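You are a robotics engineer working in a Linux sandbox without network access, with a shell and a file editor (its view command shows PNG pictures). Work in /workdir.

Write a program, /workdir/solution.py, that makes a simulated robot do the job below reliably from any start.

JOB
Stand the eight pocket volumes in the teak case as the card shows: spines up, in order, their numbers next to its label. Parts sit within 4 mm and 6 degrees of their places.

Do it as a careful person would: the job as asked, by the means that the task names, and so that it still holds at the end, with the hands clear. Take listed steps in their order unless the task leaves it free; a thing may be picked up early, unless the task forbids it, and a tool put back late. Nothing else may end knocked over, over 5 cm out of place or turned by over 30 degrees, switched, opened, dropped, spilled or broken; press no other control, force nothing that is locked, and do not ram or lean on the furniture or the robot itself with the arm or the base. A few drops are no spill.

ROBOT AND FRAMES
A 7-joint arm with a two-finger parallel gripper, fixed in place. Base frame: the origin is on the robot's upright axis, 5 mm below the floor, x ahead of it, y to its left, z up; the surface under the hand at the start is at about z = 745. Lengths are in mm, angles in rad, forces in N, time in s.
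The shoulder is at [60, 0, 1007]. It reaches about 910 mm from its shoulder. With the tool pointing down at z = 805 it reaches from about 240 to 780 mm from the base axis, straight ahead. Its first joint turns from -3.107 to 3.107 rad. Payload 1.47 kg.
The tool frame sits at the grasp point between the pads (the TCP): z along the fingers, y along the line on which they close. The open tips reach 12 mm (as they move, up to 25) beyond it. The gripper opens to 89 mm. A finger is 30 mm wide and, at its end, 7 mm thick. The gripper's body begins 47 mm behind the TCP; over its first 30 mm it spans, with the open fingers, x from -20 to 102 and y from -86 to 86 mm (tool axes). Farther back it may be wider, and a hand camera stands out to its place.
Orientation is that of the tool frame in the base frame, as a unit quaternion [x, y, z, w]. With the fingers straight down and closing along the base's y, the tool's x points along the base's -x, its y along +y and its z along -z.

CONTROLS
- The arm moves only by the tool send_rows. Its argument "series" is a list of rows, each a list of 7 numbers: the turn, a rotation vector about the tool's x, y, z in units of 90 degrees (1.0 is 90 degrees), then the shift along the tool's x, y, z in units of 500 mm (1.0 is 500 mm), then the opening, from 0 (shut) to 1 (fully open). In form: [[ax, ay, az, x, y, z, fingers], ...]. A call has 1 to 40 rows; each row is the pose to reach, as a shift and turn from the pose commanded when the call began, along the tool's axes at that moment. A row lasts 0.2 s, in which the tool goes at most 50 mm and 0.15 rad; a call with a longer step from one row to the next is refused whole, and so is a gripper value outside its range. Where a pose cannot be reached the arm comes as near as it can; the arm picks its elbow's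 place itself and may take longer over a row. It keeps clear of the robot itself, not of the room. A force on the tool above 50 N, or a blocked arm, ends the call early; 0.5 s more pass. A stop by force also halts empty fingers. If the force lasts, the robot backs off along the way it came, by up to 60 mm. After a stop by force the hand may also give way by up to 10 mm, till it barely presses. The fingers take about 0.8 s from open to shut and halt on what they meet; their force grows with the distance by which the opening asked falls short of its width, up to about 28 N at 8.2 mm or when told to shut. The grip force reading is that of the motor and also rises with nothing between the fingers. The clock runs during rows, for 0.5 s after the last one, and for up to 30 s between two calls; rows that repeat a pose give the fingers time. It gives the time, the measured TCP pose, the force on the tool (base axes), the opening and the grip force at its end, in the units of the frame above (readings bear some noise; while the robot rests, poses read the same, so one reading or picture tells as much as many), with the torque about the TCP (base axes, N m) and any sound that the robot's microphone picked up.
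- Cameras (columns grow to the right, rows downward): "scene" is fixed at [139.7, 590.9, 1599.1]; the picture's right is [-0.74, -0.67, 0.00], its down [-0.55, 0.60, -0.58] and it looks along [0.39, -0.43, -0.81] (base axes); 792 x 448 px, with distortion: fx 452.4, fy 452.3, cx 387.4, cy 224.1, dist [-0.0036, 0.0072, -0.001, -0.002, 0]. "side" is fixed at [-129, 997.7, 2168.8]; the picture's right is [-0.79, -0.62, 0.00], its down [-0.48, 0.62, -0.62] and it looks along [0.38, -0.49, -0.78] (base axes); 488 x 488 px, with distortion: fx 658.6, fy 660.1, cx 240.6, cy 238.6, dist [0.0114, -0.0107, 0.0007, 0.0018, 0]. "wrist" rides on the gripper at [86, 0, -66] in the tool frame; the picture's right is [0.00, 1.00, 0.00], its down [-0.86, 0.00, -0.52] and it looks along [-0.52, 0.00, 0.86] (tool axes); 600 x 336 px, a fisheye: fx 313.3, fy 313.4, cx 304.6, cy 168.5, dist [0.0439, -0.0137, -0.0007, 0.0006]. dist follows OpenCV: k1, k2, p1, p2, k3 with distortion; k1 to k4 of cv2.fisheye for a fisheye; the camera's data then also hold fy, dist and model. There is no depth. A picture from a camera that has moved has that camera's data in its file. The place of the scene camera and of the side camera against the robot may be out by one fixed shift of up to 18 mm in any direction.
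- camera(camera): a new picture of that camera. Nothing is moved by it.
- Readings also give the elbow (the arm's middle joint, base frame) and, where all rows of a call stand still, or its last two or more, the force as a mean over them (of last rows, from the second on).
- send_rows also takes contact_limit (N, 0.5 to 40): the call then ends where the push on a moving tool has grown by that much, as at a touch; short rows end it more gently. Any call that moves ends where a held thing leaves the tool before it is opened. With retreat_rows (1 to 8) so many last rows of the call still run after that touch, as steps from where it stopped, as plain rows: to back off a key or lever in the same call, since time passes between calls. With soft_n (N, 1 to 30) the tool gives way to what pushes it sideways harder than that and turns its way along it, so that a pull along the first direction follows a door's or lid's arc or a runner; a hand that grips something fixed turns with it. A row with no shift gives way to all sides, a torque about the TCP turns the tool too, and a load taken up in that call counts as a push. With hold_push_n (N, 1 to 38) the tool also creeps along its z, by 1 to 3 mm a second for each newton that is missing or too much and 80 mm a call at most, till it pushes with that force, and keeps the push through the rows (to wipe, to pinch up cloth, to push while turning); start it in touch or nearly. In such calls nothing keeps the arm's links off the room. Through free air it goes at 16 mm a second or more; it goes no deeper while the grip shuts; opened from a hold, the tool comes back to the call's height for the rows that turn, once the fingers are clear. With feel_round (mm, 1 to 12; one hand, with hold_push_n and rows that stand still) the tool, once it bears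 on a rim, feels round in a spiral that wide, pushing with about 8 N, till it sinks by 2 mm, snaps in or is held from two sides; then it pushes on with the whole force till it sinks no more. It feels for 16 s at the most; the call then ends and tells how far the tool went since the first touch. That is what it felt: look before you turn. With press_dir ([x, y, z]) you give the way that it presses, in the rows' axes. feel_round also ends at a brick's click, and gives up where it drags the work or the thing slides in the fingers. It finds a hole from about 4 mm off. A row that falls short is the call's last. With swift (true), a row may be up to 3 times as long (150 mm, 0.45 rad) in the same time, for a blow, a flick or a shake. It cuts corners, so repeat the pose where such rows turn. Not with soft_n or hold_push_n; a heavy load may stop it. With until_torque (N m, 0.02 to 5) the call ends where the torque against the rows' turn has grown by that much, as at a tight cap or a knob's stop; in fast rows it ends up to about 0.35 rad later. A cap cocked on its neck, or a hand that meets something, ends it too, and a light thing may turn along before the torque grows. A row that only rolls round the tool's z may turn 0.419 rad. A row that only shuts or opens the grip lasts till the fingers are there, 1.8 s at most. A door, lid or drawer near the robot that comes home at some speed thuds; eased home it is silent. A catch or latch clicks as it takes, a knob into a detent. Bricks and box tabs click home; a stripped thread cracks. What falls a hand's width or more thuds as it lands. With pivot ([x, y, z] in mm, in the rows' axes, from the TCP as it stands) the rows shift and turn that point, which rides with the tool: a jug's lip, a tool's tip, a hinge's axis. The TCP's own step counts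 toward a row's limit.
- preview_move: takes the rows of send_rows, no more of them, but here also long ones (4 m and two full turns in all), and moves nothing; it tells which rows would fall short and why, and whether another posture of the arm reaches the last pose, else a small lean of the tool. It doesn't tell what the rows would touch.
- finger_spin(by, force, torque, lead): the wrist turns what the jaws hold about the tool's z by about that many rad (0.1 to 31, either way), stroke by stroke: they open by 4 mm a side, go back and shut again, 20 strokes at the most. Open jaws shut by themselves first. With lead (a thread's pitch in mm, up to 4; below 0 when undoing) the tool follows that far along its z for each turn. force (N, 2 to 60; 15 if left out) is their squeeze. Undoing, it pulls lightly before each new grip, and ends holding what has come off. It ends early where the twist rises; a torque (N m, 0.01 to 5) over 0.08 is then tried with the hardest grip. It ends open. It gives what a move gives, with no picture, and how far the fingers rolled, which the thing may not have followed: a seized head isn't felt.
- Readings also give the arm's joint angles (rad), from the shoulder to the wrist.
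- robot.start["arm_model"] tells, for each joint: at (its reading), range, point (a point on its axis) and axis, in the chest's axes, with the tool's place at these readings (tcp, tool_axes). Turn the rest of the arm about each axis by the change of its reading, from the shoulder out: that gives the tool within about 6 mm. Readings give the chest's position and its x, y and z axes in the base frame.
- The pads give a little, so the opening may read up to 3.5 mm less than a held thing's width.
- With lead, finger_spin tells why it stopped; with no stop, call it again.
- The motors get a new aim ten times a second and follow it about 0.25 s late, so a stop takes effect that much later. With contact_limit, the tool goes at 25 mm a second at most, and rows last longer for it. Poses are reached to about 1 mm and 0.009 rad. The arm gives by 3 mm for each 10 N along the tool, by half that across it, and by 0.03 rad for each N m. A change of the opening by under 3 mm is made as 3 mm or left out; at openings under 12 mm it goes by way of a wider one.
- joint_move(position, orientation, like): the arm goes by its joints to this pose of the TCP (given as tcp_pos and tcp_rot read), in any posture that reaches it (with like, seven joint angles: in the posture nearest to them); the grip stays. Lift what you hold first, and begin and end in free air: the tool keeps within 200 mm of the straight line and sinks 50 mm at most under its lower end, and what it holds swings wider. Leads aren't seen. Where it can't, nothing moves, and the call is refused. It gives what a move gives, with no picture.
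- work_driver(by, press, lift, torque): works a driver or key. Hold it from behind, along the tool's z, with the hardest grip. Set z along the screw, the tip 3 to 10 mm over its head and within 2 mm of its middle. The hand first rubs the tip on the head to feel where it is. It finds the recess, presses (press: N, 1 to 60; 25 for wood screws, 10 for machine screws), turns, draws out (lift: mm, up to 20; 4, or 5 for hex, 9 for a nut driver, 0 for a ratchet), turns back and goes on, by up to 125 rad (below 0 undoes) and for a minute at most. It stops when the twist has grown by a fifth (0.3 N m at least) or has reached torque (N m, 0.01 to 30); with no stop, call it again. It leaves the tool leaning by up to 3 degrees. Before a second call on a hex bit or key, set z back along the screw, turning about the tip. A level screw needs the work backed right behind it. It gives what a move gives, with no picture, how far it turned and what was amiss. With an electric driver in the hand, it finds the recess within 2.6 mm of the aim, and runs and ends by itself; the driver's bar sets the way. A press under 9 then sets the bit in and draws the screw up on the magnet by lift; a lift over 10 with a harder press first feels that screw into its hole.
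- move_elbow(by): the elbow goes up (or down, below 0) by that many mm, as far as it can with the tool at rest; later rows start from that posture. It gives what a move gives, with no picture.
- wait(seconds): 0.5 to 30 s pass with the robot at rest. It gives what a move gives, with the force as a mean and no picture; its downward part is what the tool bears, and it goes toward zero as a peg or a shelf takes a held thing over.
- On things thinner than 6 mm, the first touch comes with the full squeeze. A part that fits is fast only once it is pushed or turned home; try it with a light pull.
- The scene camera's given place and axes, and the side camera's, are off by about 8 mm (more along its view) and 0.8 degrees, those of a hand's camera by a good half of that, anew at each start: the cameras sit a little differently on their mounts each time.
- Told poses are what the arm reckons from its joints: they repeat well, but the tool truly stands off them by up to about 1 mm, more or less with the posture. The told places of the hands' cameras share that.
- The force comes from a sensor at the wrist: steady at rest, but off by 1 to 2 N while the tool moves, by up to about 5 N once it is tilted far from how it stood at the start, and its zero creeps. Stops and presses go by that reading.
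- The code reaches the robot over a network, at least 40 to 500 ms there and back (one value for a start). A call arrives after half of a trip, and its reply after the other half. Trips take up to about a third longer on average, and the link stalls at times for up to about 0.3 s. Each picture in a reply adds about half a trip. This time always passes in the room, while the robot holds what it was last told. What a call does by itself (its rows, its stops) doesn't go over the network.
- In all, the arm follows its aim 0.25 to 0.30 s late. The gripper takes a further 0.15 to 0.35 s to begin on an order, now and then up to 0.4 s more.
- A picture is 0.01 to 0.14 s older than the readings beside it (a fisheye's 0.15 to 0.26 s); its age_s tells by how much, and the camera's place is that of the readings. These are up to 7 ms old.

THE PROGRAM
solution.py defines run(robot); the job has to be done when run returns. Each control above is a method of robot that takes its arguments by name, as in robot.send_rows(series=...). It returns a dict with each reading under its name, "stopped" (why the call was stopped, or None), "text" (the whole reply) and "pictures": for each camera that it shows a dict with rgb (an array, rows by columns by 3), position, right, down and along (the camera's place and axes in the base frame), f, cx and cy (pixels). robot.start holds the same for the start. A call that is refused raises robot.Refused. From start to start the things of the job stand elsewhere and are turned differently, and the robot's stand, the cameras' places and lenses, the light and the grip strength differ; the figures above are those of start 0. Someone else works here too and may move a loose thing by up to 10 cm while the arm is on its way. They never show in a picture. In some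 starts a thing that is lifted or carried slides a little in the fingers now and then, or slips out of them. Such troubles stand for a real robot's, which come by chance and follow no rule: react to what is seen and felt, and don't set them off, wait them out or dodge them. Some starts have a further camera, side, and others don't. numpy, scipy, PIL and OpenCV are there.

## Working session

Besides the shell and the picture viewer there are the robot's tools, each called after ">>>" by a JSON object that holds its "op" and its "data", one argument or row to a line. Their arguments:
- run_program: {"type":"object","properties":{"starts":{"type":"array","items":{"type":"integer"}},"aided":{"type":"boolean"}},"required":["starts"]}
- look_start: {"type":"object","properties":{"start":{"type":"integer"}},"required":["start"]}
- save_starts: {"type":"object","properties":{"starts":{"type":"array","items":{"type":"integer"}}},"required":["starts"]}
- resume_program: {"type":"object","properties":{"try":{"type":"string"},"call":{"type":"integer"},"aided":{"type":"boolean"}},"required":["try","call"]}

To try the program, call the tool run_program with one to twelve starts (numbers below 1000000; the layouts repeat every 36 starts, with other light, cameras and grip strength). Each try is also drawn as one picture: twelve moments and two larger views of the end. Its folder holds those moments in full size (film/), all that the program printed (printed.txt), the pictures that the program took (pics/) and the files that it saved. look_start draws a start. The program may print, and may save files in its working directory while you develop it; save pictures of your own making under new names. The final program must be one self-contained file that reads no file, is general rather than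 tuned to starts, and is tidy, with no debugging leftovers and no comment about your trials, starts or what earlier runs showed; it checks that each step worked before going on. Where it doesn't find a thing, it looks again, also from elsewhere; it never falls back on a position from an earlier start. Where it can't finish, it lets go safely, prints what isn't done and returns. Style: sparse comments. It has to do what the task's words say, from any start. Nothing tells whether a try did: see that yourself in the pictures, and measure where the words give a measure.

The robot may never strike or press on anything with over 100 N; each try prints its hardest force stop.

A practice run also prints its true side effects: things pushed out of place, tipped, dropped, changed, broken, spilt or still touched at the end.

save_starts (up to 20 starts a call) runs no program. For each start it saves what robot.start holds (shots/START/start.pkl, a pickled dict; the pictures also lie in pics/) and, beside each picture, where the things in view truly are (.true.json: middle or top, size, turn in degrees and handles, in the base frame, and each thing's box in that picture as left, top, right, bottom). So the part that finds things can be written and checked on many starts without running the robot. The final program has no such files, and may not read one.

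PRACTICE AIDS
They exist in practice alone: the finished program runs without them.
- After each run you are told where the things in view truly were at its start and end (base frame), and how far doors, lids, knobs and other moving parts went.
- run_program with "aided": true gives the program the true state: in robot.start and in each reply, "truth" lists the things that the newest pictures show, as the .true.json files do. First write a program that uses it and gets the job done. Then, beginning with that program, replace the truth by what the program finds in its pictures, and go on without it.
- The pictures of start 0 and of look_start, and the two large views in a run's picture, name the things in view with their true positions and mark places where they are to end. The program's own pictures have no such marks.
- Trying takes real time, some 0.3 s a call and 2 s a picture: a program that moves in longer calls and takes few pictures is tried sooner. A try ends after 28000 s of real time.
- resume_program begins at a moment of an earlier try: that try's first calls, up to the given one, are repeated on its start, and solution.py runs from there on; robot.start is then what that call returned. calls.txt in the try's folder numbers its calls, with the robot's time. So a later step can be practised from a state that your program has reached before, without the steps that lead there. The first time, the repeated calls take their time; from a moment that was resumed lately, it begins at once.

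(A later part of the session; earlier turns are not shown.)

```bash
cd /workdir && cat src/b_vision.py
```

```text
class View:
    """A wrist picture. Its pose is corrected by the calibration: six mount errors and seven joint offsets."""

    def __init__(self, picture, chain, joints, opening, calibration):
        self.rgb = np.asarray(picture["rgb"], np.float32)
        self.grey = cv2.cvtColor(self.rgb, cv2.COLOR_RGB2GRAY)
        axes = np.array([picture["right"], picture["down"], picture["along"]]).T
        self.told = pose(picture["position"], Rotation.from_matrix(axes).as_rotvec())
        self.focal = np.array([picture["f"], picture.get("fy", picture["f"])])
        self.centre = np.array([picture["cx"], picture["cy"]])
        self.bend = np.r_[np.array(picture["dist"])[3::-1], 1.0]
        self.sway = chain.jacobian(np.array(joints), self.told)
        self.opening = opening
        self.correct(calibration)

    def pose_with(self, calibration):
        return self.told @ nudge(calibration[:6] + self.sway @ calibration[6:])

    def correct(self, calibration):
        self.pose = self.pose_with(calibration)
        self.eye = self.pose[:3, 3]
        self.tool = self.told @ nudge(self.sway @ calibration[6:]) @ inv(MOUNT)
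        self.screens = finger_boxes(self.tool, self.opening, 2.0 if calibration.any() else 6.0)

    def pixels(self, points):
        local = apply(inv(self.pose), points)
        off = norm(local[..., :2], axis=-1) + 1e-9
        angle = np.minimum(np.arctan2(off, local[..., 2]), 1.5)
        radius = angle * np.polyval(self.bend, angle ** 2)
        return (local[..., :2] * (radius / off)[..., None] * self.focal + self.centre).astype(np.float32)

    def sample(self, image, points):
        return cv2.remap(image, self.pixels(points), None, cv2.INTER_CUBIC, borderMode=cv2.BORDER_REPLICATE)

    def grain(self, point):
        """Millimetres to a pixel at this point."""
        return norm(point - self.eye) / self.focal[0]

    def shows(self, points, boxes):
        uv = self.pixels(points)
        seen = np.all((uv > 1) & (uv < np.array(self.grey.shape[::-1]) - 2), axis=-1)
        for box in boxes:
            seen &= box_entry(self.eye, points - self.eye, box) >= 1
        return seen

    def rays(self):
        rows, columns = self.grey.shape
        flat = (grid(np.arange(columns), np.arange(rows))[..., :2] - self.centre) / self.focal
        angles = np.linspace(0, 1.5, 50)
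        angle = np.interp(norm(flat, axis=-1, keepdims=True), angles * np.polyval(self.bend, angles ** 2), angles)
        return np.dstack([unit(flat) * np.sin(angle), np.cos(angle)]) @ self.pose[:3, :3].T

    def colours(self, points, boxes):
        """The colours at those of the points that are in sight."""
        points = points.reshape(1, -1, 3)
        return self.sample(blurred(self.rgb, 1), points)[self.shows(points, self.screens + boxes)]

    def sighting(self, model_point, seen_at, along, weight):
        """Says that the model point lies in the plane through the lens and a line that was seen."""
        normal = unit(np.cross(seen_at - self.eye, along)) @ self.pose[:3, :3]
        return np.r_[model_point, normal * weight * self.focal[0]]


def misfit(camera, T, sightings):
    return np.sum(unit(apply(inv(camera) @ T, sightings[:, :3])) * sightings[:, 3:], axis=1)


def fit(view, sightings, guess, spread):
    six = solve(lambda x: (misfit(view.pose, guess @ nudge(x), sightings), x / np.array(spread)), 6, 5)
    return guess @ nudge(six)


def load_spines():
    art = cv2.imdecode(np.frombuffer(base64.b64decode(SPINE_ART), np.uint8), cv2.IMREAD_GRAYSCALE)
    strips = np.split(art[::-1].astype(np.float32), np.cumsum(list(THICK.values()))[:-1], axis=1)
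    return {n: cv2.resize(s, None, fx=2, fy=2, interpolation=cv2.INTER_CUBIC) for n, s in zip(THICK, strips)}


def spine_surface(n, points):
    points = np.array(points, float)
    points[..., 2] = -CROWN * np.minimum(1, (2 * points[..., 0] / THICK[n]) ** 2)
    return points


def blurred(image, sigma):
    return cv2.GaussianBlur(image, (0, 0), sigma)


def match_spine(view, n, T, search, boxes):
    """Finds patches of volume n's spine within search mm of pose T: their sightings and correlations."""
    grain = view.grain(T[:3, 3])
    art = blurred(SPINES[n], max(0.7, 1.3 * grain))
    pad = int(2 * search)
    points = apply(T, spine_surface(n, grid(centred(art.shape[1] + 2 * pad, 0.5), centred(300 + 2 * pad, 0.5))))
    picture = blurred(view.sample(view.grey, points), 1.3 if grain < 0.45 else 0.8)
    seen = view.shows(points[pad:-pad, [pad + 7, -pad - 8]], boxes).all(axis=1)
    dy, dx = np.gradient(art)
    sightings, scores = [], []
    for top in range(2, 263, 20):
        rows = slice(top, top + 36)
        slopes = np.c_[dx[rows, 4:-4].ravel(), dy[rows, 4:-4].ravel()]
        texture, ways = np.linalg.eigh(slopes.T @ slopes / len(slopes))
        if not seen[rows].all() or art[rows, 6:-6].std() < 12:
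            continue
        score = cv2.matchTemplate(picture[top:top + 36 + 2 * pad, 4:-4], art[rows, 4:-4], cv2.TM_CCOEFF_NORMED)
        away = np.sum(grid(centred(2 * pad + 1, 1 / pad), centred(2 * pad + 1, 1 / pad)) ** 2, axis=-1)
        i, j = np.array(np.unravel_index((score - 0.03 * away)[1:-1, 1:-1].argmax(), (2 * pad - 1,) * 2)) + 1
        scores.append(score[i, j])
        if score[i, j] < 0.65:
            continue
        model = spine_surface(n, (0, (top + 18) / 2 - 75, 0))
        moved = 0.5 * np.array([j - pad + peak_offset(*score[i, j - 1:j + 2]),
                                i - pad + peak_offset(*score[i - 1:i + 2, j]), 0])
        for strength, along in zip(texture, ways.T[::-1]):
            if strength > 0.15 * texture[1]:
                sightings.append(view.sighting(model, apply(T, model + moved), T[:3, :2] @ along, 1.0))
    return np.array(sightings).reshape(-1, 6), np.array(scores)


def track_spine(view, n, guess, spread, boxes=None, searches=(7, 2.5, 1.5)):
    """Refines the pose of volume n: the pose, a quality up to 1, and the sightings."""
    T, boxes = guess, view.screens if boxes is None else boxes
    for search in searches:
        sightings, scores = match_spine(view, n, T, search, boxes)
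        if len(sightings) < 7:
            return guess, 0.0, sightings
        T = fit(view, sightings, guess, spread)
    agree = np.mean(np.abs(misfit(view.pose, T, sightings)) < 1.5)
    return T, float(scores.mean() * (0.7 + 0.3 * agree)), sightings


def plan_view(view, image, z, step):
    """The picture laid flat on the plane at height z: the image, where it is valid, and its frame."""
    ahead = view.pose[:3, 2]
    drop = view.eye[2] - z
    frame = pose(view.eye + ahead * drop / max(0.75, -ahead[2]))
    frame[2, 3] = z
    ticks = centred(2 * int(min(480, 1.35 * drop) / step), step)
    points = apply(frame, grid(ticks, ticks))
    smooth = blurred(image, max(0.3, 0.4 * step * view.focal[0] / drop))
    return view.sample(smooth, points), view.shows(points, []), frame


def spun(image, angle):
    """The plan view as seen from its frame turned by this angle."""
    middle = (image.shape[0] - 1) / 2
    matrix = cv2.getRotationMatrix2D((middle, middle), np.degrees(angle), 1)
    return cv2.warpAffine(image, matrix, image.shape[1::-1])


def peaks(score, least, frame, step):
    tops = np.argwhere((score > least) & (score == cv2.dilate(score, np.ones((9, 9), np.uint8))))
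    return [(score[i, j], frame @ shift(step * (j - (score.shape[1] - 1) / 2), step * (i - (score.shape[0] - 1) / 2)))
            for i, j in tops]


def strongest(found, apart, count):
    kept = []
    for _, T in sorted(found, key=lambda item: -item[0]):
        if len(kept) < count and all(norm(T[:2, 3] - other[:2, 3]) > apart for other in kept):
            kept.append(T)
    return kept


LOOSE = (15, 15, 25, 0.08, 0.02, 0.2)


def read_number(view, T):
    """Tells which volume's spine lies at T by its title part and numerals; None if that is unclear."""
    scores = {}
    for n, art in SPINES.items():
        points = apply(T, spine_surface(n, grid(centred(42, 0.5), centred(300, 0.5)[42:232])))
        if not view.shows(points[::9, 6:-6:9], view.screens).all():
            return None
        art = blurred(art, max(0.7, 1.3 * view.grain(T[:3, 3])))[:, THICK[n] - 15:THICK[n] + 15]
        picture = blurred(view.sample(view.grey, points), 0.8)
        scores[n] = np.mean([cv2.matchTemplate(picture[a - 45:b - 39, c:42 - c], art[a:b, c:30 - c],
                                               cv2.TM_CCOEFF_NORMED).max()
                             for a, b, c in ((51, 81, 3), (94, 115, 6), (138, 228, 0))])
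    second, best = sorted(scores, key=scores.get)[-2:]
    return best if scores[best] > 0.65 and scores[best] - scores[second] > 0.08 else None


def find_spines(view, z):
    """The volumes that stand spine up at about height z: number -> (pose, sightings)."""
    step = 2.0
    flat, valid, frame = plan_view(view, view.grey, z, step)
    dither = np.random.default_rng(0).normal(0, 8, flat.shape).astype(np.float32)
    common = np.mean([art[:, THICK[n] - 18:THICK[n] + 18] for n, art in SPINES.items()], axis=0)
    common = np.pad(np.pad(common, ((0, 0), (4, 4)), "edge"), ((0, 0), (4, 4)), constant_values=60)
    common = cv2.resize(blurred(common, 1.5), (13, 75), interpolation=cv2.INTER_AREA)
    found = []
    for angle in np.radians(np.arange(0, 180, 4)):
        image = spun(flat * valid, angle) + dither
        for flip in (0, 1):
            score = cv2.matchTemplate(image, np.rot90(common, 2 * flip).copy(), cv2.TM_CCOEFF_NORMED)
            found += [(s, T @ turn(z=np.pi * flip)) for s, T in peaks(score, 0.45, frame @ turn(z=angle), step)]
    books = {}
    for guess in strongest(found, 13, 14):
        likeness = {n: match_spine(view, n, guess, 7, view.screens)[1] for n in THICK}
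        n = max(THICK, key=lambda k: likeness[k].mean() if len(likeness[k]) else 0)
        T, quality, sightings = track_spine(view, n, guess, LOOSE)
        number = read_number(view, T) if quality > 0.6 else None
        if number not in (None, n):
            T, quality, sightings = track_spine(view, number, guess, LOOSE)
        if number and quality > max(0.75, books.get(number, (0, 0, 0))[2]):
            books[number] = (T, sightings, quality)
    return {n: book[:2] for n, book in books.items()}


COVER, PAGES, SPINE, WOOD, OTHER = range(5)


def face_kind(points):
    """What a volume shows at these points of its box, which are given in half sides."""
    axis = np.abs(points).argmax(axis=-1)
    return np.select([axis == 0, (axis == 2) & (points[..., 2] > 0)], [COVER, SPINE], PAGES)


def render(view, books, walls):
    """For each pixel: how far off the known things are, and what they show."""
    rays = view.rays()
    depths, kinds = np.full(view.grey.shape, 1e4), np.full(view.grey.shape, OTHER)
    for boxes, kind in ((books, None), (walls, WOOD), (view.screens, OTHER)):
        for T, half in boxes:
            entry = box_entry(view.eye, rays, (T, half))
            hit = entry < depths
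            depths[hit] = entry[hit]
            kinds[hit] = kind or face_kind(apply(inv(T), view.eye + rays[hit] * entry[hit, None]) / half)
    return depths, kinds


def colour_cells(view):
    shade = np.log(blurred(view.rgb, 0.7) + 6) @ [[14, 0, 0], [-14, -14, 2.5], [0, 14, 0]] + (20, 24, 0)
    return tuple(np.moveaxis(np.clip(shade, 0, 47).astype(int), -1, 0))


def learn_palette(views, books, walls):
    """The log chance that each kind of surface shows each colour."""
    counts = np.zeros((OTHER + 1, 48, 48, 16))
    for view in views:
        kinds = render(view, books, walls)[1]
        np.add.at(counts, (kinds, *colour_cells(view)), ndimage.morphological_gradient(kinds, 5) == 0)
    counts = ndimage.gaussian_filter(counts, (0, 1.0, 0.8, 1.2))
    chances = np.log(counts / (counts.sum(axis=(1, 2, 3), keepdims=True) + 1) + 1e-4)
    chances[WOOD:] = chances[WOOD:].max(axis=0)
    return chances


class Search:
    """Finds a volume in any pose by the colours that its faces show in several views."""

    def __init__(self, views, books, walls, palette):
        self.maps = {}
        for view in views:
            (depths, kinds), cells = render(view, books, walls), colour_cells(view)
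            gains = np.clip((palette[(slice(WOOD), *cells)] - palette[(kinds, *cells)]) / 2 - 0.15, -1, 1)
            self.maps[view] = np.pad(gains, ((0, 0), (1, 1), (1, 1))), np.pad(depths, 1)

    def gain(self, view, kinds, points):
        """How much better faces of these kinds at these points would explain the picture."""
        gains, depths = self.maps[view]
        u, v = np.moveaxis(np.clip(view.pixels(points) + 1.5, 0, np.array(depths.shape[::-1]) - 1).astype(int), -1, 0)
        return gains[kinds, v, u] * (norm(points - view.eye, axis=-1) < depths[v, u] + 3)

    def score(self, half, middles, axes, spacing):
        """Sums the gains over the faces in sight; a coarse spacing also forgives more."""
        total = np.zeros(len(middles))
        for axis, side in itertools.product(range(3), (-1, 1)):
            across = np.roll(half, -axis)[1:]
            face = grid(*(centred(count, 2 / count) for count in np.ceil(2 * across / spacing))) + side * UP
            face = np.roll(face.reshape(-1, 3), axis + 1, axis=1)
            points = middles[:, None] + (face * half) @ axes.transpose(0, 2, 1)
            for view in self.maps:
                sight = view.eye - points.mean(axis=1)
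                size = side * np.sum(sight * axes[:, :, axis], axis=1) / norm(sight, axis=1) ** 2 * np.prod(across) ** 0.7
                gains = np.maximum(self.gain(view, face_kind(face), points[size > 0]), -(11 / spacing) ** 2)
                total[size > 0] += size[size > 0] * gains.mean(axis=1)
        return total

    def best_pose(self, n, spots):
        """Starts from the likeliest of the spots and keeps refining the best guesses; None if no volume shows."""
        rng, half = np.random.default_rng(0), np.array([THICK[n], LENGTH, HEIGHT - CROWN]) / 2
        votes = sum(np.maximum(self.gain(view, COVER, spots), -0.15) for view in self.maps)
        middles = rng.choice(spots[np.argsort(-votes)[:400]], 12000) + rng.normal(0, 12, (12000, 3))
        turns = Rotation.from_quat(rng.normal(size=(12000, 4)))
        best = np.argsort(-self.score(half, middles, turns.as_matrix(), 27))
        for count, step, spacing in np.geomspace((40, 16, 24), (2, 0.6, 4), 50):
            count = round(count)
            moves = rng.normal(0, step, (count * 30, 6)) * np.tile(np.linspace(0, 1, 30), count)[:, None]
            moves[:, 3:] /= 50
            moves[1::30, 3] += np.pi
            parents = np.repeat(best[:count], 30)
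            middles, turns = middles[parents] + moves[:, :3], turns[parents] * Rotation.from_rotvec(moves[:, 3:])
            scores = self.score(half, middles, turns.as_matrix(), spacing)
            best = scores.reshape(count, 30).argmax(axis=1) + 30 * np.arange(count)
            best = best[np.argsort(-scores[best])]
        dbg('block', middles[best[0]].round(1), scores[best].round(2))
        found = pose(middles[best[0]], turns[best[0]].as_rotvec()) @ shift(z=half[2] + CROWN)
        return found if scores[best[0]] > 0.5 else None


def same_hue(views, points, sample, boxes):
    """Which of the points have the hue of the sample points, in most of the views that show them."""
    def hue(rgb):
        return np.diff(np.log(np.abs(rgb) + 3))

    wanted = np.median(hue(np.concatenate([view.colours(sample, boxes) for view in views])), axis=0)
    votes = 0
    for view in views:
        alike = norm(hue(view.sample(blurred(view.rgb, 2), points)) - wanted, axis=-1) < 0.17
        votes = votes + view.shows(points, view.screens + boxes) * (alike - 0.55)
    return votes > 0


def match_rim(view, T, search, boxes):
    """Finds the rim's edges within search mm of pose T: their sightings, and how many were looked for."""
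    offsets = centred(2 * int((search + 3) / 0.3) + 1, 0.3)
    eye = apply(inv(T), view.eye)
    shade = np.log(view.rgb + 25)
    sightings, tried = [], 0
    for axis, side, outer in itertools.product((0, 1), (-1, 1), (0, 1)):
        along = np.eye(3)[1 - axis]
        middle = np.eye(3)[axis] * side * (INNER[axis] + WALL * outer)
        off_rim = np.eye(3)[axis] * side * (1 if outer else -1)
        wall_width = (eye - middle) @ off_rim * RIM / (eye[2] + RIM)
        if -1 < wall_width < (14 if outer else 3):
            continue
        for place in centred(9 if axis else 8, 18):
            model = middle + along * place
            points = apply(T, model + offsets[:, None] * off_rim + centred(17, 1)[:, None, None] * along)
            if not view.shows(points[::8, len(offsets) // 2], boxes).all():
                continue
            tried += 1
            grain = view.grain(points[8, 0])
            profile = cv2.GaussianBlur(view.sample(shade, points).mean(0), (1, 0), 0.1, sigmaY=2 * grain)
            slope = np.gradient(profile, axis=0) * grain / 0.3
            light = slope @ (0.3, 0.59, 0.11)
            edge = np.hypot(light, 0.7 * (slope[:, 0] - slope[:, 1])) if outer else np.abs(light)
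            tops = [i for i in range(10, len(edge) - 10) if edge[i - 1] < edge[i] >= edge[i + 1]
                    and edge[i] > max(0.012, 0.4 * edge[5:-5].max())]
            if tops:
                i = tops[0]
                seen_at = model + off_rim * (offsets[i] + 0.3 * peak_offset(*edge[i - 1:i + 2]))
                weight = min(1.0, edge[i] / 0.04) * (0.5 if outer and wall_width > 0 else 0.8)
                sightings.append(view.sighting(model, apply(T, seen_at), T[:3, :3] @ along, weight))
    return np.array(sightings).reshape(-1, 6), tried


def track_case(view, guess, lift, boxes=(), searches=(6, 2.5, 1.5)):
    """Refines the case's pose, its height within about lift mm: the pose, a quality up to 1, and the sightings."""
    T = guess
    for search in searches:
        sightings, tried = match_rim(view, T, search, view.screens + list(boxes))
        if len(sightings) < 10:
            return guess, 0.0, sightings
        T = fit(view, sightings, guess, (20, 20, lift, 0.002, 0.002, 0.2))
    good = sightings[np.abs(misfit(view.pose, T, sightings)) < 0.8]
    at_ends = np.sum(np.abs(good[:, 0]) > INNER[0] - 1)
    return levelled(T), len(good) / tried * (min(at_ends, len(good) - at_ends) >= 3), sightings


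def track_row(view, guess, row, boxes):
    """The case's pose from the volumes that stand in it, trimmed by what shows of its rim; None if they aren't there."""
    T = guess
    for search in (7, 2.5, 1.5):
        matches = [(place, *match_spine(view, n, T @ place, search, view.screens)) for n, place in row.items()]
        sightings = np.concatenate([np.c_[apply(place, seen[:, :3]), seen[:, 3:]] for place, seen, _ in matches])
        if len(sightings) < 12:
            return None
        T = fit(view, sightings, guess, (20, 20, 0.3, 0.0003, 0.0003, 0.2))
    likeness = np.concatenate([scores for _, _, scores in matches])
    if np.mean(likeness > 0.75) < 0.6 or np.mean(np.abs(misfit(view.pose, T, sightings)) < 1.5) < 0.7:
        return None
    screens = view.screens + boxes + [book_box(n, T @ place, 0.5) for n, place in row.items()]
    rim = match_rim(view, T, 2.0, screens)[0]
    return levelled(fit(view, rim, T, (0.4, 0.4, 0.2, 0.001, 0.001, 0.003)) if len(rim) >= 5 else T)


def woodiness(rgb):
    red, green, blue = np.moveaxis(np.maximum(rgb, 0) + 3, -1, 0)
    return ((red > 1.12 * green) & (red < 2.9 * green) & (blue < 1.05 * green) & (blue < 0.75 * red)).astype(np.float32)


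def find_case(view, z, boxes, empty):
    """The case with its rim at about height z, either way round: (pose, sightings) or None."""
    step = 3.0
    flat, valid, frame = plan_view(view, view.rgb, z, step)
    layers = np.dstack([np.log(np.maximum(flat, 0) + 25), woodiness(flat) * valid])
    found = []
    for angle in np.radians(np.arange(0, 180, 3)):
        image = spun(layers, angle)
        score = 0
        for axis in (0, 1):
            size = (1, 49) if axis == 0 else (59, 1)
            smooth = cv2.blur(image, size)
            edge = np.sqrt(np.minimum(norm(np.gradient(smooth[..., :3], axis=1 - axis), axis=2) / 0.15, 1))
            edge = cv2.dilate(edge, np.ones((3, 3), np.uint8)) + edge
            for side in (-1, 1):
                for layer, out in ((edge / 32, 0), (edge / 32, WALL), (smooth[..., 3] / 8, WALL / 2)):
                    score = score + np.roll(layer, side * int(round((INNER[axis] + out) / step + 0.01)), 1 - axis)
        found += peaks(score, 0.55, frame @ turn(z=angle), step)
    best, result = 0, None
    for guess in strongest(found, 8, 6):
        T, quality, sightings = track_case(view, guess, 10, boxes, (6, 4, 2.5, 1.5))
        if quality < 0.6 or len(sightings) < 24:
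            continue
        ring = [[(INNER[0] + 6) * x, (INNER[1] + 6) * y, 0] for s in np.linspace(-1, 1, 12)
                for x, y in ((s, 1), (s, -1), (1, s), (-1, s))]
        rim, inside = (view.colours(apply(T, points), boxes) for points in (ring, grid(centred(16, 10), centred(13, 10))))
        bare = np.mean(inside[:, 1] < 1.6 * np.median(rim[:, 1])) > 0.85
        if woodiness(rim).mean() > 0.8 and (bare or not empty) and quality * len(sightings) > best:
            best, result = quality * len(sightings), (T, sightings)
    return result


def label_evidence(view, case, boxes):
    """Above zero if this picture puts the pale label on the case's -y wall, below zero if on the other."""
    evidence = 0.0
    for side in (-1, 1):
        wall = case @ shift(0, side * (INNER[1] + WALL), 0) @ turn(x=np.pi / 2)
        points = apply(wall, grid(centred(40, 4), np.arange(-28, -15, 3)))
        seen = view.shows(points, view.screens + list(boxes))
        facing = side * unit(view.eye - points[2, 20]) @ case[:3, 1]
        if facing > 0.2 and seen.mean() > 0.25:
            colour = view.sample(view.rgb, points)[seen] + 5
            rim = apply(case, grid(centred(40, 4), [side * (INNER[1] + WALL / 2)]))
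            wood = np.median(view.sample(view.rgb, rim)[0], axis=0) + 5
            pale = np.mean((colour[:, 2] > 1.25 * wood[2]) & (colour[:, 1] / colour[:, 0] > 1.15 * wood[1] / wood[0]))
            evidence -= side * facing * seen.mean() * np.clip((pale - 0.25) * 4, -1, 2)
    return evidence


CALIBRATION_SPREAD = np.r_[[5.0] * 3, [0.008] * 3, [0.002] * 7]
FREEDOM = {"case": (50, 50, 50, 0.0005, 0.0005, 1), "held": (0.1, 50, 50, 0.1, 0.002, 0.001)}


def calibrate(records):
    """Adjusts the calibration so that all (view, name, pose, sightings) records agree on where things stand.

    The pose of a "held" volume is in the tool's frame.
    """
    things, links = [], []
    for view, name, T, sightings in records:
        same = [k for k, (other, U) in enumerate(things)
                if other == name != "held" and norm(T[:2, 3] - U[:2, 3]) < 35 and T[:3, 0] @ U[:3, 0] > 0.999]
        if not same:
            things.append((name, T if name == "held" else levelled(T)))
        links.append((view, same[-1] if same else len(things) - 1, sightings))
    spread = np.concatenate([CALIBRATION_SPREAD] + [FREEDOM.get(name, (50, 50, 50, 0.05, 0.01, 1)) for name, _ in things])

    def residuals(x):
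        cameras = {view: view.pose_with(x[:13]) for view in {link[0] for link in links}}
        poses = [T @ nudge(six) for (_, T), six in zip(things, x[13:].reshape(-1, 6))]
        return np.concatenate([misfit(MOUNT @ nudge(x[:6]) if things[k][0] == "held" else cameras[view], poses[k], s)
                               for view, k, s in links]), 2 * x / spread

    x = solve(residuals, len(spread), 7)
    return x[:13], float(np.percentile(np.abs(residuals(x)[0]), 90))
```

```bash
cd /workdir && cat src/c_arm.py; cat exp_drop.py; cat dbg.py; cat dr.sh; cat ed.py
```

```text
class Arm:
    """Moves by absolute tool poses and takes wrist pictures. hand is the held volume's pose in the tool's frame."""

    def __init__(self, robot):
        self.robot = robot
        self.chain = Chain(robot.start)
        self.calibration = np.zeros(13)
        self.reply = robot.start
        self.pose = self.measured()
        self.opening = self.width
        self.held, self.hand = None, None

    @property
    def width(self):
        return self.reply["grip_width"]

    @property
    def joints(self):
        return np.array(self.reply["joint angles"])

    @property
    def force(self):
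        return np.array(self.reply["ft_force"])

    def gripping(self):
        return self.held is not None and abs(self.width - THICK[self.held]) < 6

    def measured(self):
        return pose(self.reply["tcp_pos"], Rotation.from_quat(self.reply["tcp_rot"]).as_rotvec())

    def drift(self):
        """What turns a pose in the calibrated pictures into the pose to command, in the present posture."""
        T = self.measured()
        return self.pose @ inv(T @ nudge(self.chain.jacobian(self.joints, T) @ self.calibration[6:]))

    def arrived(self, reply, goal):
        self.reply = reply
        miss = as_six(inv(goal) @ self.measured())
        there = not reply["stopped"] and norm(miss[:3]) < 12 and norm(miss[3:]) < 0.08
        self.pose = goal if there else self.measured()
        return there

    def move(self, *goals, opening=None, step=25.0, hold=0, **options):
        """Straight lines through the goals; opening may be one value or one for each goal."""
        openings = np.broadcast_to(self.opening if opening is None else opening, len(goals))
        path, last = [], self.pose
        for goal, width in zip(goals, openings):
            six = as_six(inv(last) @ goal)
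            count = int(max(norm(six[:3]) / step, norm(six[3:]) / min(0.13, step / 150)) + 1)
            path += [(last @ nudge(six * (k + 1) / count), width) for k in range(count)]
            last = goal
        path += path[-1:] * hold
        for first in range(0, len(path), 40):
            part = path[first:first + 40]
            rows = []
            for T, width in part:
                six = as_six(inv(self.pose) @ T)
                rows.append(np.r_[six[3:] / (np.pi / 2), six[:3] / 500, np.clip(width / FULL_OPEN, 0, 1)].tolist())
            reply = self.robot.send_rows(series=rows, **options)
            self.opening = float(part[-1][1])
            if not self.arrived(reply, part[-1][0]):
                return False
        return True

    def press(self, step, force, way=-UP):
        """Shifts the tool by step while it pushes with this force."""
        self.move(pose(step) @ self.pose, step=2, hold=4, hold_push_n=float(force),
                  press_dir=(unit(way) @ self.pose[:3, :3]).tolist())
        self.pose = self.measured()
        if self.reply["stopped"]:
            raise Trouble(f"a push failed ({self.reply['stopped']})")

    def let_up(self, aside=0):
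        self.move(pose(20 * UP + aside) @ self.pose, step=4)
        self.pose = self.measured()

    def fingers(self, opening, hold=1):
        return self.move(self.pose, opening=opening, hold=hold)

    def rise(self, height, **options):
        return self.move(self.in_reach(shift(z=height) @ self.pose), **options)

    def in_reach(self, T, pivot=None, spare=6.0):
        """T, leaned away from the robot about the pivot just as far as it takes to be reached."""
        pivot = T[:3, 3] if pivot is None else pivot
        axis = unit(np.cross(pivot - self.chain.shoulder, UP))
        for angle in np.arange(0, 0.9, 0.01):
            leaned = pose(pivot, axis * angle) @ pose(-pivot) @ T
            if self.chain.slack(leaned) >= spare:
                return leaned
        raise Trouble("out of reach")

    def travel(self, goal):
        """Goes through free air by the joints, or in rows along the same path where it would sag or is refused."""
        q = self.chain.posture(goal)
        if q is None:
            raise Trouble("no posture for a pose")
        floor = min(goal[2, 3], self.pose[2, 3])
        count = int(np.abs(q - self.joints).max() / 0.25) + 2
        path = [self.chain.forward(joints)[0] for joints in np.linspace(self.joints, q, count + 1)[1:-1]]
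        there = None
        if min(T[2, 3] for T in path) > floor - 6:
            with contextlib.suppress(self.robot.Refused):
                turned = Rotation.from_matrix(goal[:3, :3]).as_quat().tolist()
                reply = self.robot.joint_move(position=goal[:3, 3].tolist(), orientation=turned, like=q.tolist())
                there = self.arrived(reply, goal)
        if there is None:
            there = self.move(*(self.in_reach(shift(z=max(0, floor - T[2, 3])) @ T) for T in path), goal, step=40)
        if not there:
            raise Trouble(f"stopped on the way ({self.reply['stopped']})")

    def look(self):
        time.sleep(0.4)
        picture = self.robot.camera(camera="wrist")["pictures"]["wrist"]
        view = View(picture, self.chain, self.joints, self.width, self.calibration)
        if self.gripping():
            view.screens.append(book_box(self.held, view.tool @ self.hand, 1.5))
        return view

    def view_pose(self, target, distance, swing=0.0, slant=0.0):
        """A tool pose whose camera faces the target, from above or slanted over the fingers."""
        lens = pose(target) @ turn(z=self.chain.bearing(target) + swing) @ turn(x=np.pi) @ turn(y=-slant)
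        return self.in_reach(lens @ shift(z=-distance) @ turn(y=LENS_TILT) @ pose(-LENS), np.array(target), 15)

    def look_at(self, target, distance, swing=0.0, slant=0.0):
        self.travel(self.view_pose(target, distance, swing, slant))
        if self.width < FULL_OPEN - 3 and not self.held:
            self.fingers(FULL_OPEN, 0)
        return self.look()


_hover = Job.hover
_st = {}
def _drop_hover(self, x):
    arm, scene = self.arm, self.scene
    if 'rng' not in _st:
        _st['rng'] = np.random.default_rng(int(arm.robot.start['pictures']['scene']['rgb'].sum()) % 100000)
        _st['k'] = _st['rng'].integers(0, 8); _st['done'] = set()
    n, rng = arm.held, _st['rng']
    if len(_st['done']) >= 3 and n not in _st['done']:
        raise Hopeless('ENOUGH')
    if self.order.index(n) < _st['k'] or n in _st['done']:
        return _hover(self, x)
    _st['done'].add(n)
    over = self.stance(n, x, OVER_ROW + 4)
    tool = over @ inv(arm.hand)
    goal = arm.in_reach(pose(35 * unit(tool[:3, 0] * (1, 1, 0))) @ tool, apply(over, (0, 0, -HEIGHT)))
    q = arm.chain.posture(goal)
    f = rng.uniform(0.05, 1.0)
    floor = min(goal[2, 3], arm.pose[2, 3])
    path = [arm.chain.forward(j)[0] for j in np.linspace(arm.joints, arm.joints + f * (q - arm.joints), int(f * 12) + 5)[1:]]
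    path = [arm.in_reach(shift(z=max(0, floor - T[2, 3])) @ T) for T in path]
    arm.move(*path, opening=[0] * (len(path) - 3) + [THICK[n] + 12] * 3, step=40, hold=2)
    arm.fingers(0)
    print('DROP', n, 'index', self.order.index(n), 'f', round(f, 2), 'call', arm.robot.n)
    raise Trouble('dropped')
Job.hover = _drop_hover


import pickle as _pk
np.set_printoptions(suppress=True, linewidth=170)
_run = run
class _Spy:
    def __init__(s, r):
        s._r = r; s.start = r.start; s.Refused = r.Refused; s.log = [('start', {}, r.start)]; s.n = 0
    def __getattr__(s, name):
        def call(**kw):
            s.n += 1
            try:
                o = getattr(s._r, name)(**kw)
            except s.Refused as e:
                print(f'#{s.n} {name} REFUSED {e}'); s.log.append((name, kw, None)); raise
            s.log.append((name, kw, o))
            if 'tcp_pos' in o:
                print(f"#{s.n} {name[:4]} t{o['t']} {o['tcp_pos']} F{[round(x, 1) for x in o.get('mean force', o['ft_force'])]} T{o['ft_torque']} g{o['grip_width']}/{o['gripper_force']}".replace(', ', ','), (o['stopped'] or '')[:90], *[f'{k}={v}' for k, v in o.items() if k not in s.start and not k.startswith(('joints allow', 'stopped', 'mean'))])
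            else:
                print(f'#{s.n} {name}')
            return o
        return call
def run(robot):
    spy = _Spy(robot)
    import sys; so = sys.stdout; sys.stdout = open('out.txt', 'w')
    try:
        _run(spy)
    except Exception:
        import traceback; print('CRASH', traceback.format_exc()[-700:])
    finally:
        _pk.dump(spy.log, open('log.pkl', 'wb'))
        sys.stdout.close(); sys.stdout = so
def DUMP(s, n, views):
    r = s.arm.robot
    _pk.dump(dict(n=n, call=r.n, count=len(views), cal=s.arm.calibration, books=s.books, row=s.row, slots=s.slots, case=s.case, table=s.table, lost_at=s.lost_at, palette=s.palette.astype(np.float32)), open(f'state{r.n}.pkl', 'wb'))
    known = [T[:3, 3] for T, _ in s.volumes(0)]
    truth = {str((t['centre'], t['yaw'], t.get('tilt'))) for _, _, o in r.log[-9:] if o for t in o.get('truth') or [] if t['name'] == 'pocket volume' and all(norm(k - t['centre']) > 5 for k in known)}
    return r.n, truth
for d in $(ls -d runs/$(printf %03d $1)_start${2:-*} | sort -V); do echo "== $d"; grep -h 'DROP\|Giving\|CRASH\|Error\|Retrying\|^block\|ways\|^fallen\|^pinch\|^drag\|^press\|^All\|^Not' $d/out.txt | grep -v 'Retrying: dropped' | cut -c1-150; done
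def ed(f,*pairs):
    s=open(f).read()
    for a,b in zip(pairs[::2],pairs[1::2]):
        assert s.count(a)==1,(s.count(a),a)
        s=s.replace(a,b)
    open(f,'w').write(s)
```

```bash
cd /workdir && grep -n "def " src_bak4/d_job.py | head -80; sed -n '/^def find_covers/,/^def match_rim/p' src_bak4/b_vision.py; sed -n '/^def cover/,/^def find_covers/p' src_bak4/b_vision.py | head -60
```

```text
10:def grip_pose(n, flip, lean, depth=DEPTH):
15:def rolled(T, angle, pivot):
19:def fingertip(T):
24:def count_inside(points, boxes):
31:    def __init__(self, arm, start):
41:    def boxes(self):
44:    def spot(self, swing, radius):
48:    def same_way_round(self, T):
51:    def on_table(self, T):
54:    def in_the_case(self, T):
57:    def note_books(self, view):
64:    def take_in(self, view, errors=(0,)):
80:    def sweep(self):
85:    def survey(self):
107:    def recalibrate(self):
125:    def find_label(self):
126:        def evidence():
143:    def seek(self, n, near):
159:    def obstacles(self):
163:    def case_near(self, view, guess):
176:    def follow_case(self, view):
178:        def guesses():
195:    def regain_case(self):
209:    def __init__(self, robot):
217:    def slot(self, n):
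221:    def in_case(self, x, lift=0.0, y=0.0):
224:    def offset(self, n):
228:    def stance(self, n, x, lift, y=0.0, dip=0.0):
234:    def furthest(self, n, x, grip, lift=AT_RIM):
240:    def choose_grip(self, n, book):
263:    def way_to_room(self, edge):
278:    def come_over(self, tool):
288:    def touch_cover(self, tool):
292:    def drag(self, edge, slide):
306:    def tip_up(self, n, edge):
330:    def locate(self, n, near):
346:    def approach(self, n):
368:    def measure_held(self, view):
379:    def pick(self, n):
408:    def lift(self, height):
415:    def hover(self, x):
433:    def place(self):
446:        def tool(*where):
485:    def expect(self, new, short):
493:    def inspect(self):
522:    def proud(self):
526:    def poke(self, n, start, end, limit):
540:    def press_down(self, n):
545:    def push_upright(self, n):
553:    def step(self):
573:    def clear_off(self):
580:    def recover(self):
592:    def work(self):
608:    def withdraw(self):
624:def run(robot):
def find_covers(view, z):
    """The volumes that lie flat with a cover at about height z: frames on their fore-edges, x pointing outward."""
    step = 2.0
    flat, valid, frame = plan_view(view, view.rgb, z, step)
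    red, green, blue = np.moveaxis(np.maximum(flat, 0) + 3, -1, 0)
    maroon = (valid & (red > 1.6 * green) & (blue > 0.72 * green)).astype(np.uint8)
    maroon = cv2.morphologyEx(maroon, cv2.MORPH_OPEN, cv2.getStructuringElement(cv2.MORPH_ELLIPSE, (11, 11)))
    pattern = np.mean([art[::2, 8] + art[::2, -9] for art in SPINES.values()], axis=0)[5:-5]
    pattern = unit(pattern - pattern.mean())
    offsets = np.arange(43, 61, 0.5)
    covers = []
    for outline in cv2.findContours(maroon, cv2.RETR_EXTERNAL, cv2.CHAIN_APPROX_NONE)[0]:
        middle, size, angle = cv2.minAreaRect(outline)
        if norm(step * np.sort(size) + 6 - (HEIGHT, LENGTH)) > 16 or cv2.contourArea(outline) < 0.88 * np.prod(size):
            continue
        T = frame @ shift(*step * (np.array(middle) - (len(flat) - 1) / 2))
        ways = [T @ turn(z=np.radians(angle + 90 * (size[0] > size[1]) + half)) for half in (0, 180)]
        bands = [view.sample(view.rgb, apply(way, grid(offsets, centred(len(pattern), 1)))) for way in ways]
        plain = np.argmin([np.max(np.array([pattern, pattern[::-1]]) @ band[..., 1]) for band in bands])
        redness = np.median((bands[plain] @ (1, -1, 0)).reshape(2, -1, len(offsets)), axis=1).T
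        share = np.clip((redness - redness[-1]) / np.maximum(redness[0] - redness[-1], 1) * 2 - 0.5, 0, 1)
        edge = offsets[0] + 0.5 * (share.sum(0) - 0.5)
        covers.append(ways[plain] @ shift(x=edge.mean()) @ turn(z=2 * (edge[0] - edge[1]) / len(pattern)))
    return covers


def match_rim(view, T, search, boxes):
```

```bash
cd /workdir && sed -n '143,162p;263,367p;400,414p;553,632p' src_bak4/d_job.py
```

```text
    def seek(self, n, near):
        """Looks for volume n where it was last known, then all over the table; gives its fore-edge if it lies flat."""
        self.books.pop(n, None)
        close = () if near is None else (self.arm.look_at(np.r_[near[:2], self.table + HEIGHT], 300, swing, slant)
                                         for swing, slant in ((0, 0), (1.2, 0.35)))
        for view in itertools.chain(close, self.sweep()):
            self.note_books(view)
            if n in self.books:
                return None
            for guess in find_covers(view, self.table + THICK[n]):
                middle = apply(guess, (-HEIGHT / 2, 0, 0))
                for edge in find_covers(self.arm.look_at(middle, 270, 0, 0.03), middle[2]):
                    if norm(apply(edge, (-HEIGHT / 2, 0, 0)) - middle) < 30:
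                        return edge
        raise Hopeless(f"volume {n} is not to be found")

    def obstacles(self):
        stands = [(T @ shift(z=STAND_ROOM[2] - HEIGHT - STAND_FLOOR), STAND_ROOM) for T in self.homes.values()]
        return self.boxes() + stands + [(self.case @ shift(z=-RIM), np.r_[INNER + WALL, FLOOR + HEIGHT])]

    def way_to_room(self, edge):
        """The shortest slide of a lying volume that leaves room for the hand beyond its fore-edge."""
        boxes = self.scene.obstacles()
        body = apply(edge, grid(np.linspace(-HEIGHT, 0, 9), centred(11, LENGTH / 10)) - 8 * UP)
        nearest = min(450, self.chain.radius(edge[:3, 3]))
        for slide in sorted(grid(centred(61, 5), centred(31, 10)).reshape(-1, 3) @ edge[:3, :3].T, key=norm):
            there, spare = pose(slide) @ edge, 4 * slide.any()
            hand = [grid(np.linspace(0, far + spare, 20), centred(7, (wide + spare) / 3)) + up * UP
                    for far, wide, up in ((60, 15, -8), (32, LENGTH / 2, -8), (152, 42, 60))]
            if (self.chain.radius(there[:3, 3]) >= nearest and not count_inside(apply(there, hand), boxes)
                    and self.chain.slack(fingertip(there @ turn(y=TIP_LEAN))) > 5 + spare
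                    and all(count_inside(body + part * slide, boxes) <= count_inside(body, boxes) for part in (0.5, 1))):
                return slide
        raise Hopeless("there is no room to stand a fallen volume up")

    def come_over(self, tool):
        """Brings the shut fingers to just above this pose; gives the pose corrected for the arm's drift."""
        arm = self.arm
        arm.travel(arm.in_reach(shift(z=150) @ tool))
        arm.fingers(0)
        path = [arm.in_reach(shift(z=z) @ tool, spare=1) for z in (110, 70, 30, 7)]
        if not arm.move(*path, step=5, contact_limit=6):
            raise Trouble("the hand met something over a fallen volume")
        return arm.drift() @ tool

    def touch_cover(self, tool):
        if self.arm.move(shift(z=4) @ tool, shift(z=-12) @ tool, step=2, contact_limit=3):
            raise Trouble("the fingers missed a fallen volume")

    def drag(self, edge, slide):
        arm, middle = self.arm, apply(edge, (-HEIGHT / 2, 0, 0))
        further = max((0 * slide, slide), key=lambda part: self.chain.radius(middle + part))
        camera = grid(np.arange(0, 150, 10), centred(5, 25)) + 60 * UP
        tips = [pose(middle, (0, 0, self.chain.bearing(middle) + swing)) for swing in (0, -0.8, 0.8, -1.6, 1.6, -2.6, 2.6)]
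        tip = min(tips, key=lambda T: count_inside([apply(T, camera), apply(T, camera) + slide], self.scene.obstacles()))
        tool = pose(-further) @ arm.in_reach(pose(further) @ fingertip(tip), middle + further, 10)
        self.touch_cover(self.come_over(tool))
        arm.press(0 * slide, 12)
        goal = arm.pose[:3, 3] + slide
        for _ in range(2):
            arm.press((goal - arm.pose[:3, 3]) * (1, 1, 0), 12)
        arm.let_up()

    def tip_up(self, n, edge):
        """Presses on the cover at its fore-edge and draws it outward till the spine rises; one stroke rolls it upright."""
        arm, outward, thick = self.arm, edge[:3, 0], THICK[n]
        beside = self.come_over(fingertip(edge @ shift(x=8) @ turn(y=TIP_LEAN)))
        # A small shove puts the fore-edge exactly at the fingers.
        shove = [pose(x * outward + z * UP) @ beside for x, z in ((0, -9), (-13, -9), (-13, -9), (-13, -9), (-12, 5))]
        if not arm.move(*shove, step=3, contact_limit=7):
            raise Trouble("the hand met something beside a fallen volume")
        self.touch_cover(pose(-(13 + TIP_BITE) * outward) @ beside)
        for force in (8, 14, 19):
            arm.press(0.2 * arm.force * (1, 1, 0), force)
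        start = arm.pose
        for _ in range(30):
            out, _, up = (arm.pose - start)[:3, 3] @ edge[:3, :3] / thick
            dbg('  tip', round(out, 2), round(up, 2), force, (arm.force @ edge[:3, :3]).round(1))
            if out > 0.27:
                break
            arm.press((1.3 if arm.force @ outward > -2 and out < 0.1 else 0.8) * outward, force)
        if up > -0.2:
            stroke = [pose(thick * (x * outward + z * UP)) @ arm.pose for x, z in ((0.4, -0.16), (0.58, 0.22), (0.58, 0.5))]
            arm.move(*stroke, hold=12)
        dbg('  tip', *((arm.measured() - start)[:3, 3] @ edge[:3, :3] / thick).round(2)[::2], force, (arm.force @ edge[:3, :3]).round(1))
        arm.let_up(2 * outward)

    def locate(self, n, near):
        """Finds volume n, and stands it up if it has fallen flat."""
        for _ in range(8):
            edge = self.scene.seek(n, near)
            if edge is None:
                return
            slide = self.way_to_room(edge)
            dbg('flat', as_six(edge).round(2), slide.round())
            near = self.scene.lost_at = edge[:3, 3] + slide
            if slide.any():
                self.drag(edge, slide)
            else:
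                self.tip_up(n, edge)
            self.clear_off()
        raise Hopeless(f"volume {n} does not stand up")

    def approach(self, n):
        """Hovers over volume n and measures it: its pose, the grip, the tipping angle and the arm's drift."""
        arm, scene = self.arm, self.scene
        if n not in scene.books:
            self.locate(n, scene.lost_at)
        for _ in range(4):
            was = levelled(scene.books[n])
            grip, roll = self.choose_grip(n, was)
            arm.travel(arm.in_reach(shift(z=DEPTH + 48) @ rolled(was, roll, (0, 0, -DEPTH)) @ grip @ shift(x=8)))
            arm.fingers(THICK[n] + 18 + 50 * abs(roll), 0)
            view = arm.look()
            book, quality, _ = track_spine(view, n, was, LOOSE)
            dbg('pick', n, round(quality, 2), read_number(view, book), as_six(inv(was) @ book).round(3), round(book[2, 3] - scene.table, 1))
            if quality < 0.8 or read_number(view, book) not in (n, None):
                self.locate(n, was[:3, 3])
                continue
            scene.books[n] = book
            if norm(book[:3, 3] - was[:3, 3]) < 6:
                pitch = np.arcsin(book[2, 1])
                return levelled(book) @ turn(x=pitch * (abs(pitch) > 0.025)), grip, roll, arm.drift()
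        raise Trouble(f"volume {n} is not seen clearly")

            scene.records.append((view, "held", arm.hand, sightings))
            scene.views.append(view)
            scene.recalibrate()
            hand = self.measure_held(view)[0]
        if not roll and book[2, 1] == 0:
            self.hand_bias[3] = np.clip((view.tool @ hand)[2, 1], -0.01, 0.01)
        self.lift(scene.table + FLOOR + HEIGHT + OVER_ROW - book[2, 3] + 25 * abs(roll))

    def lift(self, height):
        arm = self.arm
        foot = apply(arm.pose @ arm.hand, (0, 0, -HEIGHT))
        path = [arm.in_reach(shift(z=z) @ arm.pose, foot + z * UP, 3) for z in np.linspace(0, height, 7)[1:]]
        if not (arm.move(*path, step=8) and arm.gripping()):
            raise Trouble(f"volume {arm.held} did not come up")

    def step(self):
        """Does the next thing; False once the job is done."""
        if not self.order:
            self.scene.survey()
            self.far = 1 if apply(inv(self.scene.case), self.chain.shoulder)[0] < 0 else -1
            self.order = sorted(THICK)[::self.far]
        elif self.arm.held:
            self.place()
        elif self.proud():
            self.press_down(self.proud()[0])
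        elif len(self.scene.row) < len(self.order):
            n = self.order[len(self.scene.row)]
            if n in self.fallen:
                self.push_upright(n)
            else:
                self.pick(n)
        else:
            return False
        return True

    def clear_off(self):
        """Rises until the fingers, or what they hold, are above all the volumes."""
        arm = self.arm
        lowest = apply(arm.pose @ arm.hand, (0, 0, -HEIGHT)) if arm.held else apply(arm.pose, (0, 0, 50))
        heights = np.linspace(0, max(0, self.scene.table + FLOOR + OVER_ROW - lowest[2]), 5)[1:]
        arm.move(*(arm.in_reach(shift(z=z) @ arm.pose, lowest + z * UP, 3) for z in heights), step=10)

    def recover(self):
        arm, scene = self.arm, self.scene
        lost = None if arm.gripping() else arm.held
        if lost:
            scene.lost_at, arm.held = arm.pose[:3, 3], None
            if arm.width > 5:
                arm.fingers(arm.width + 8)
        self.clear_off()
        if lost and scene.in_the_case(arm.pose):
            scene.books[lost] = self.in_case((inv(scene.case) @ arm.pose)[0, 3])
            self.inspect()

    def work(self):
        troubles, upset = 0, False
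        for _ in range(70):
            try:
                if upset:
                    self.recover()
                upset = False
                if not self.step():
                    return
            except (Trouble, self.arm.robot.Refused) as trouble:
                print("Retrying:", trouble)
                troubles, upset = troubles + (1 if self.order else 4), True
                if troubles > 11:
                    break
        raise Hopeless("too many steps failed")

    def withdraw(self):
        """Sets a volume that is still held back where it was taken, and lifts the hand clear."""
        arm = self.arm
        if arm.gripping():
            self.clear_off()
            foot = apply(self.taken_from, (0, 0, -HEIGHT))
            path = [arm.in_reach(shift(z=z) @ self.taken_from @ inv(arm.hand), foot + z * UP, 3)
                    for z in np.linspace(OVER_ROW + FLOOR, 0, 6)]
            arm.travel(path[0])
            arm.move(*path[1:], step=5, contact_limit=8)
            arm.fingers(arm.width + 10, 2)
        arm.held = None
        self.clear_off()
        arm.rise(40)


def run(robot):
    job = Job(robot)
    for stage in (job.work, job.withdraw):
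        try:
            stage()
        except (Hopeless, Trouble, robot.Refused) as reason:
            print("Giving up:", reason)
    missing = [n for n in sorted(THICK) if n not in job.scene.row or n in job.proud()]
    print(f"Not done: volumes {missing} are not in place." if missing else "All eight volumes stand in the case.")
```

```bash
cd /workdir && for s in 0 1 2 5 6 8 10; do echo "== $s"; grep -h 'DROP\|^fallen\|^drag\|^pinch\|Giving' runs/039_start$s/out.txt | cut -c1-110 | awk '/DROP/{c=0} {c++; if(c<=7 || /Giving/) print}'; done
```

```text
== 0
DROP 3 index 2 f 0.12 call 63
fallen [398.8 510.3 776.8] tilt [120.  30.] yaw -93.7 False False [0.19 0.46 0.87]
drag [120.  -8.   0.]
fallen [429.6 513.3 776.3] tilt [118.  28.] yaw -118.0 False False [0.34 0.32 0.89]
drag [122. -25.   0.]
fallen [441.5 513.2 773.6] tilt [115.  25.] yaw -126.7 False False [0.35 0.25 0.9 ]
drag [132. -24.   0.]
DROP 4 index 3 f 0.69 call 415
Giving up: too many steps failed
== 1
DROP 6 index 5 f 0.06 call 132
fallen [501.4 272.2 789.2] tilt [90.  0.] yaw -125.7 False False [0. 0. 1.]
drag [-124.  119.    0.]
fallen [448.7 318.  783.1] tilt [90. 27.] yaw -125.1 False False [-0.41  0.2   0.89]
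drag [-70.  74.   0.]
fallen [433.5 331.  775.8] tilt [90. 21.] yaw -125.1 False False [-0.32  0.16  0.93]
drag [-49.  53.   0.]
DROP 7 index 6 f 0.26 call 1405
fallen [457.9 199.9 775. ] tilt [123.  33.] yaw 64.4 False False [-0.16 -0.52  0.84]
drag [151. -56.   0.]
Giving up: too many steps failed
== 2
DROP 8 index 0 f 0.39 call 25
fallen [566.3 121.5 899.4] tilt [ 1. 89.] yaw 109.6 False False [-0.25 -0.97  0.02]
pinch [ 0.    0.    0.12  2.22 -2.22 -0.  ] [-0.02  0.02 -1.  ] [439.85 -16.24 838.87  -0.    -0.    -2.75]
DROP 7 index 1 f 0.19 call 85
fallen [403.2 590.4 797.6] tilt [26. 68.] yaw -78.0 False False [0.09 0.92 0.37]
Giving up: there is no way to take hold of volume 7
== 5
DROP 6 index 5 f 0.76 call 122
fallen [172.3 400.  781.5] tilt [32. 58.] yaw 50.1 False True [ 0.84 -0.01  0.54]
Giving up: too many steps failed
== 6
DROP 3 index 2 f 0.52 call 68
fallen [ 69.1 641.7 813.4] tilt [26. 71.] yaw -43.3 False False [-0.87  0.37  0.32]
pinch [ 0.   50.    0.02  2.22 -2.22 -0.  ] [ 0.43 -0.12 -0.9 ] [ 78.53 499.65 850.11  -0.    -0.    -2.75]
fallen [ 69.3 642.3 814.6] tilt [26. 72.] yaw -43.1 False False [-0.88  0.37  0.31]
pinch [  0.   -50.     0.02   2.22  -2.22  -0.  ] [ 0.43 -0.11 -0.9 ] [ 78.53 499.65 850.11  -0.    -0.    -2.
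DROP 4 index 3 f 0.12 call 153
fallen [607.7 410.4 757.1] tilt [93.  4.] yaw 170.0 True False [-0.03 -0.06  1.  ]
drag [28. 15.  0.]
fallen [617.  415.  752.2] tilt [92.  2.] yaw 169.2 True False [-0.04 -0.01  1.  ]
drag [26.  5.  0.]
fallen [642.7 420.7 751.8] tilt [93.  3.] yaw 167.5 True False [-0.04 -0.03  1.  ]
fallen [649.5 420.7 752.2] tilt [91.  2.] yaw 167.4 True False [-0.03  0.    1.  ]
DROP 5 index 4 f 0.42 call 476
fallen [463.8 453.9 773.1] tilt [92. 17.] yaw 150.6 False False [ 0.01 -0.29  0.96]
drag [160. -33.   0.]
fallen [483.1 450.9 773. ] tilt [88. 16.] yaw 144.8 False False [ 0.05 -0.27  0.96]
drag [135. -34.   0.]
fallen [483.7 450.8 773.8] tilt [89. 16.] yaw 144.5 False False [ 0.03 -0.27  0.96]
drag [135. -35.   0.]
Giving up: there is no room to stand a fallen volume up
== 8
DROP 2 index 1 f 0.39 call 54
fallen [571.5 538.3 750.9] tilt [90.  0.] yaw 161.8 True False [-0.    0.01  1.  ]
drag [ -3. -10.   0.]
fallen [568.8 526.1 751. ] tilt [90.  0.] yaw 162.0 True False [-0.   -0.01  1.  ]
fallen [566.6 520.7 751.4] tilt [89.  1.] yaw 153.0 True False [-0.01  0.01  1.  ]
drag [ -9. -18.   0.]
fallen [556.8 502.7 750.4] tilt [89.  1.] yaw 153.0 True False [-0.01  0.01  1.  ]
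DROP 3 index 2 f 0.9 call 222
fallen [149.  794.  757.6] tilt [93.  3.] yaw -71.0 True False [0.05 0.03 1.  ]
Giving up: there is no room to stand a fallen volume up
== 10
DROP 2 index 1 f 0.7 call 54
fallen [398.1 423.2 756.3] tilt [95.  6.] yaw -54.9 False True [ 0.09 -0.06  0.99]
Giving up: there is no way to take hold of volume 2
```

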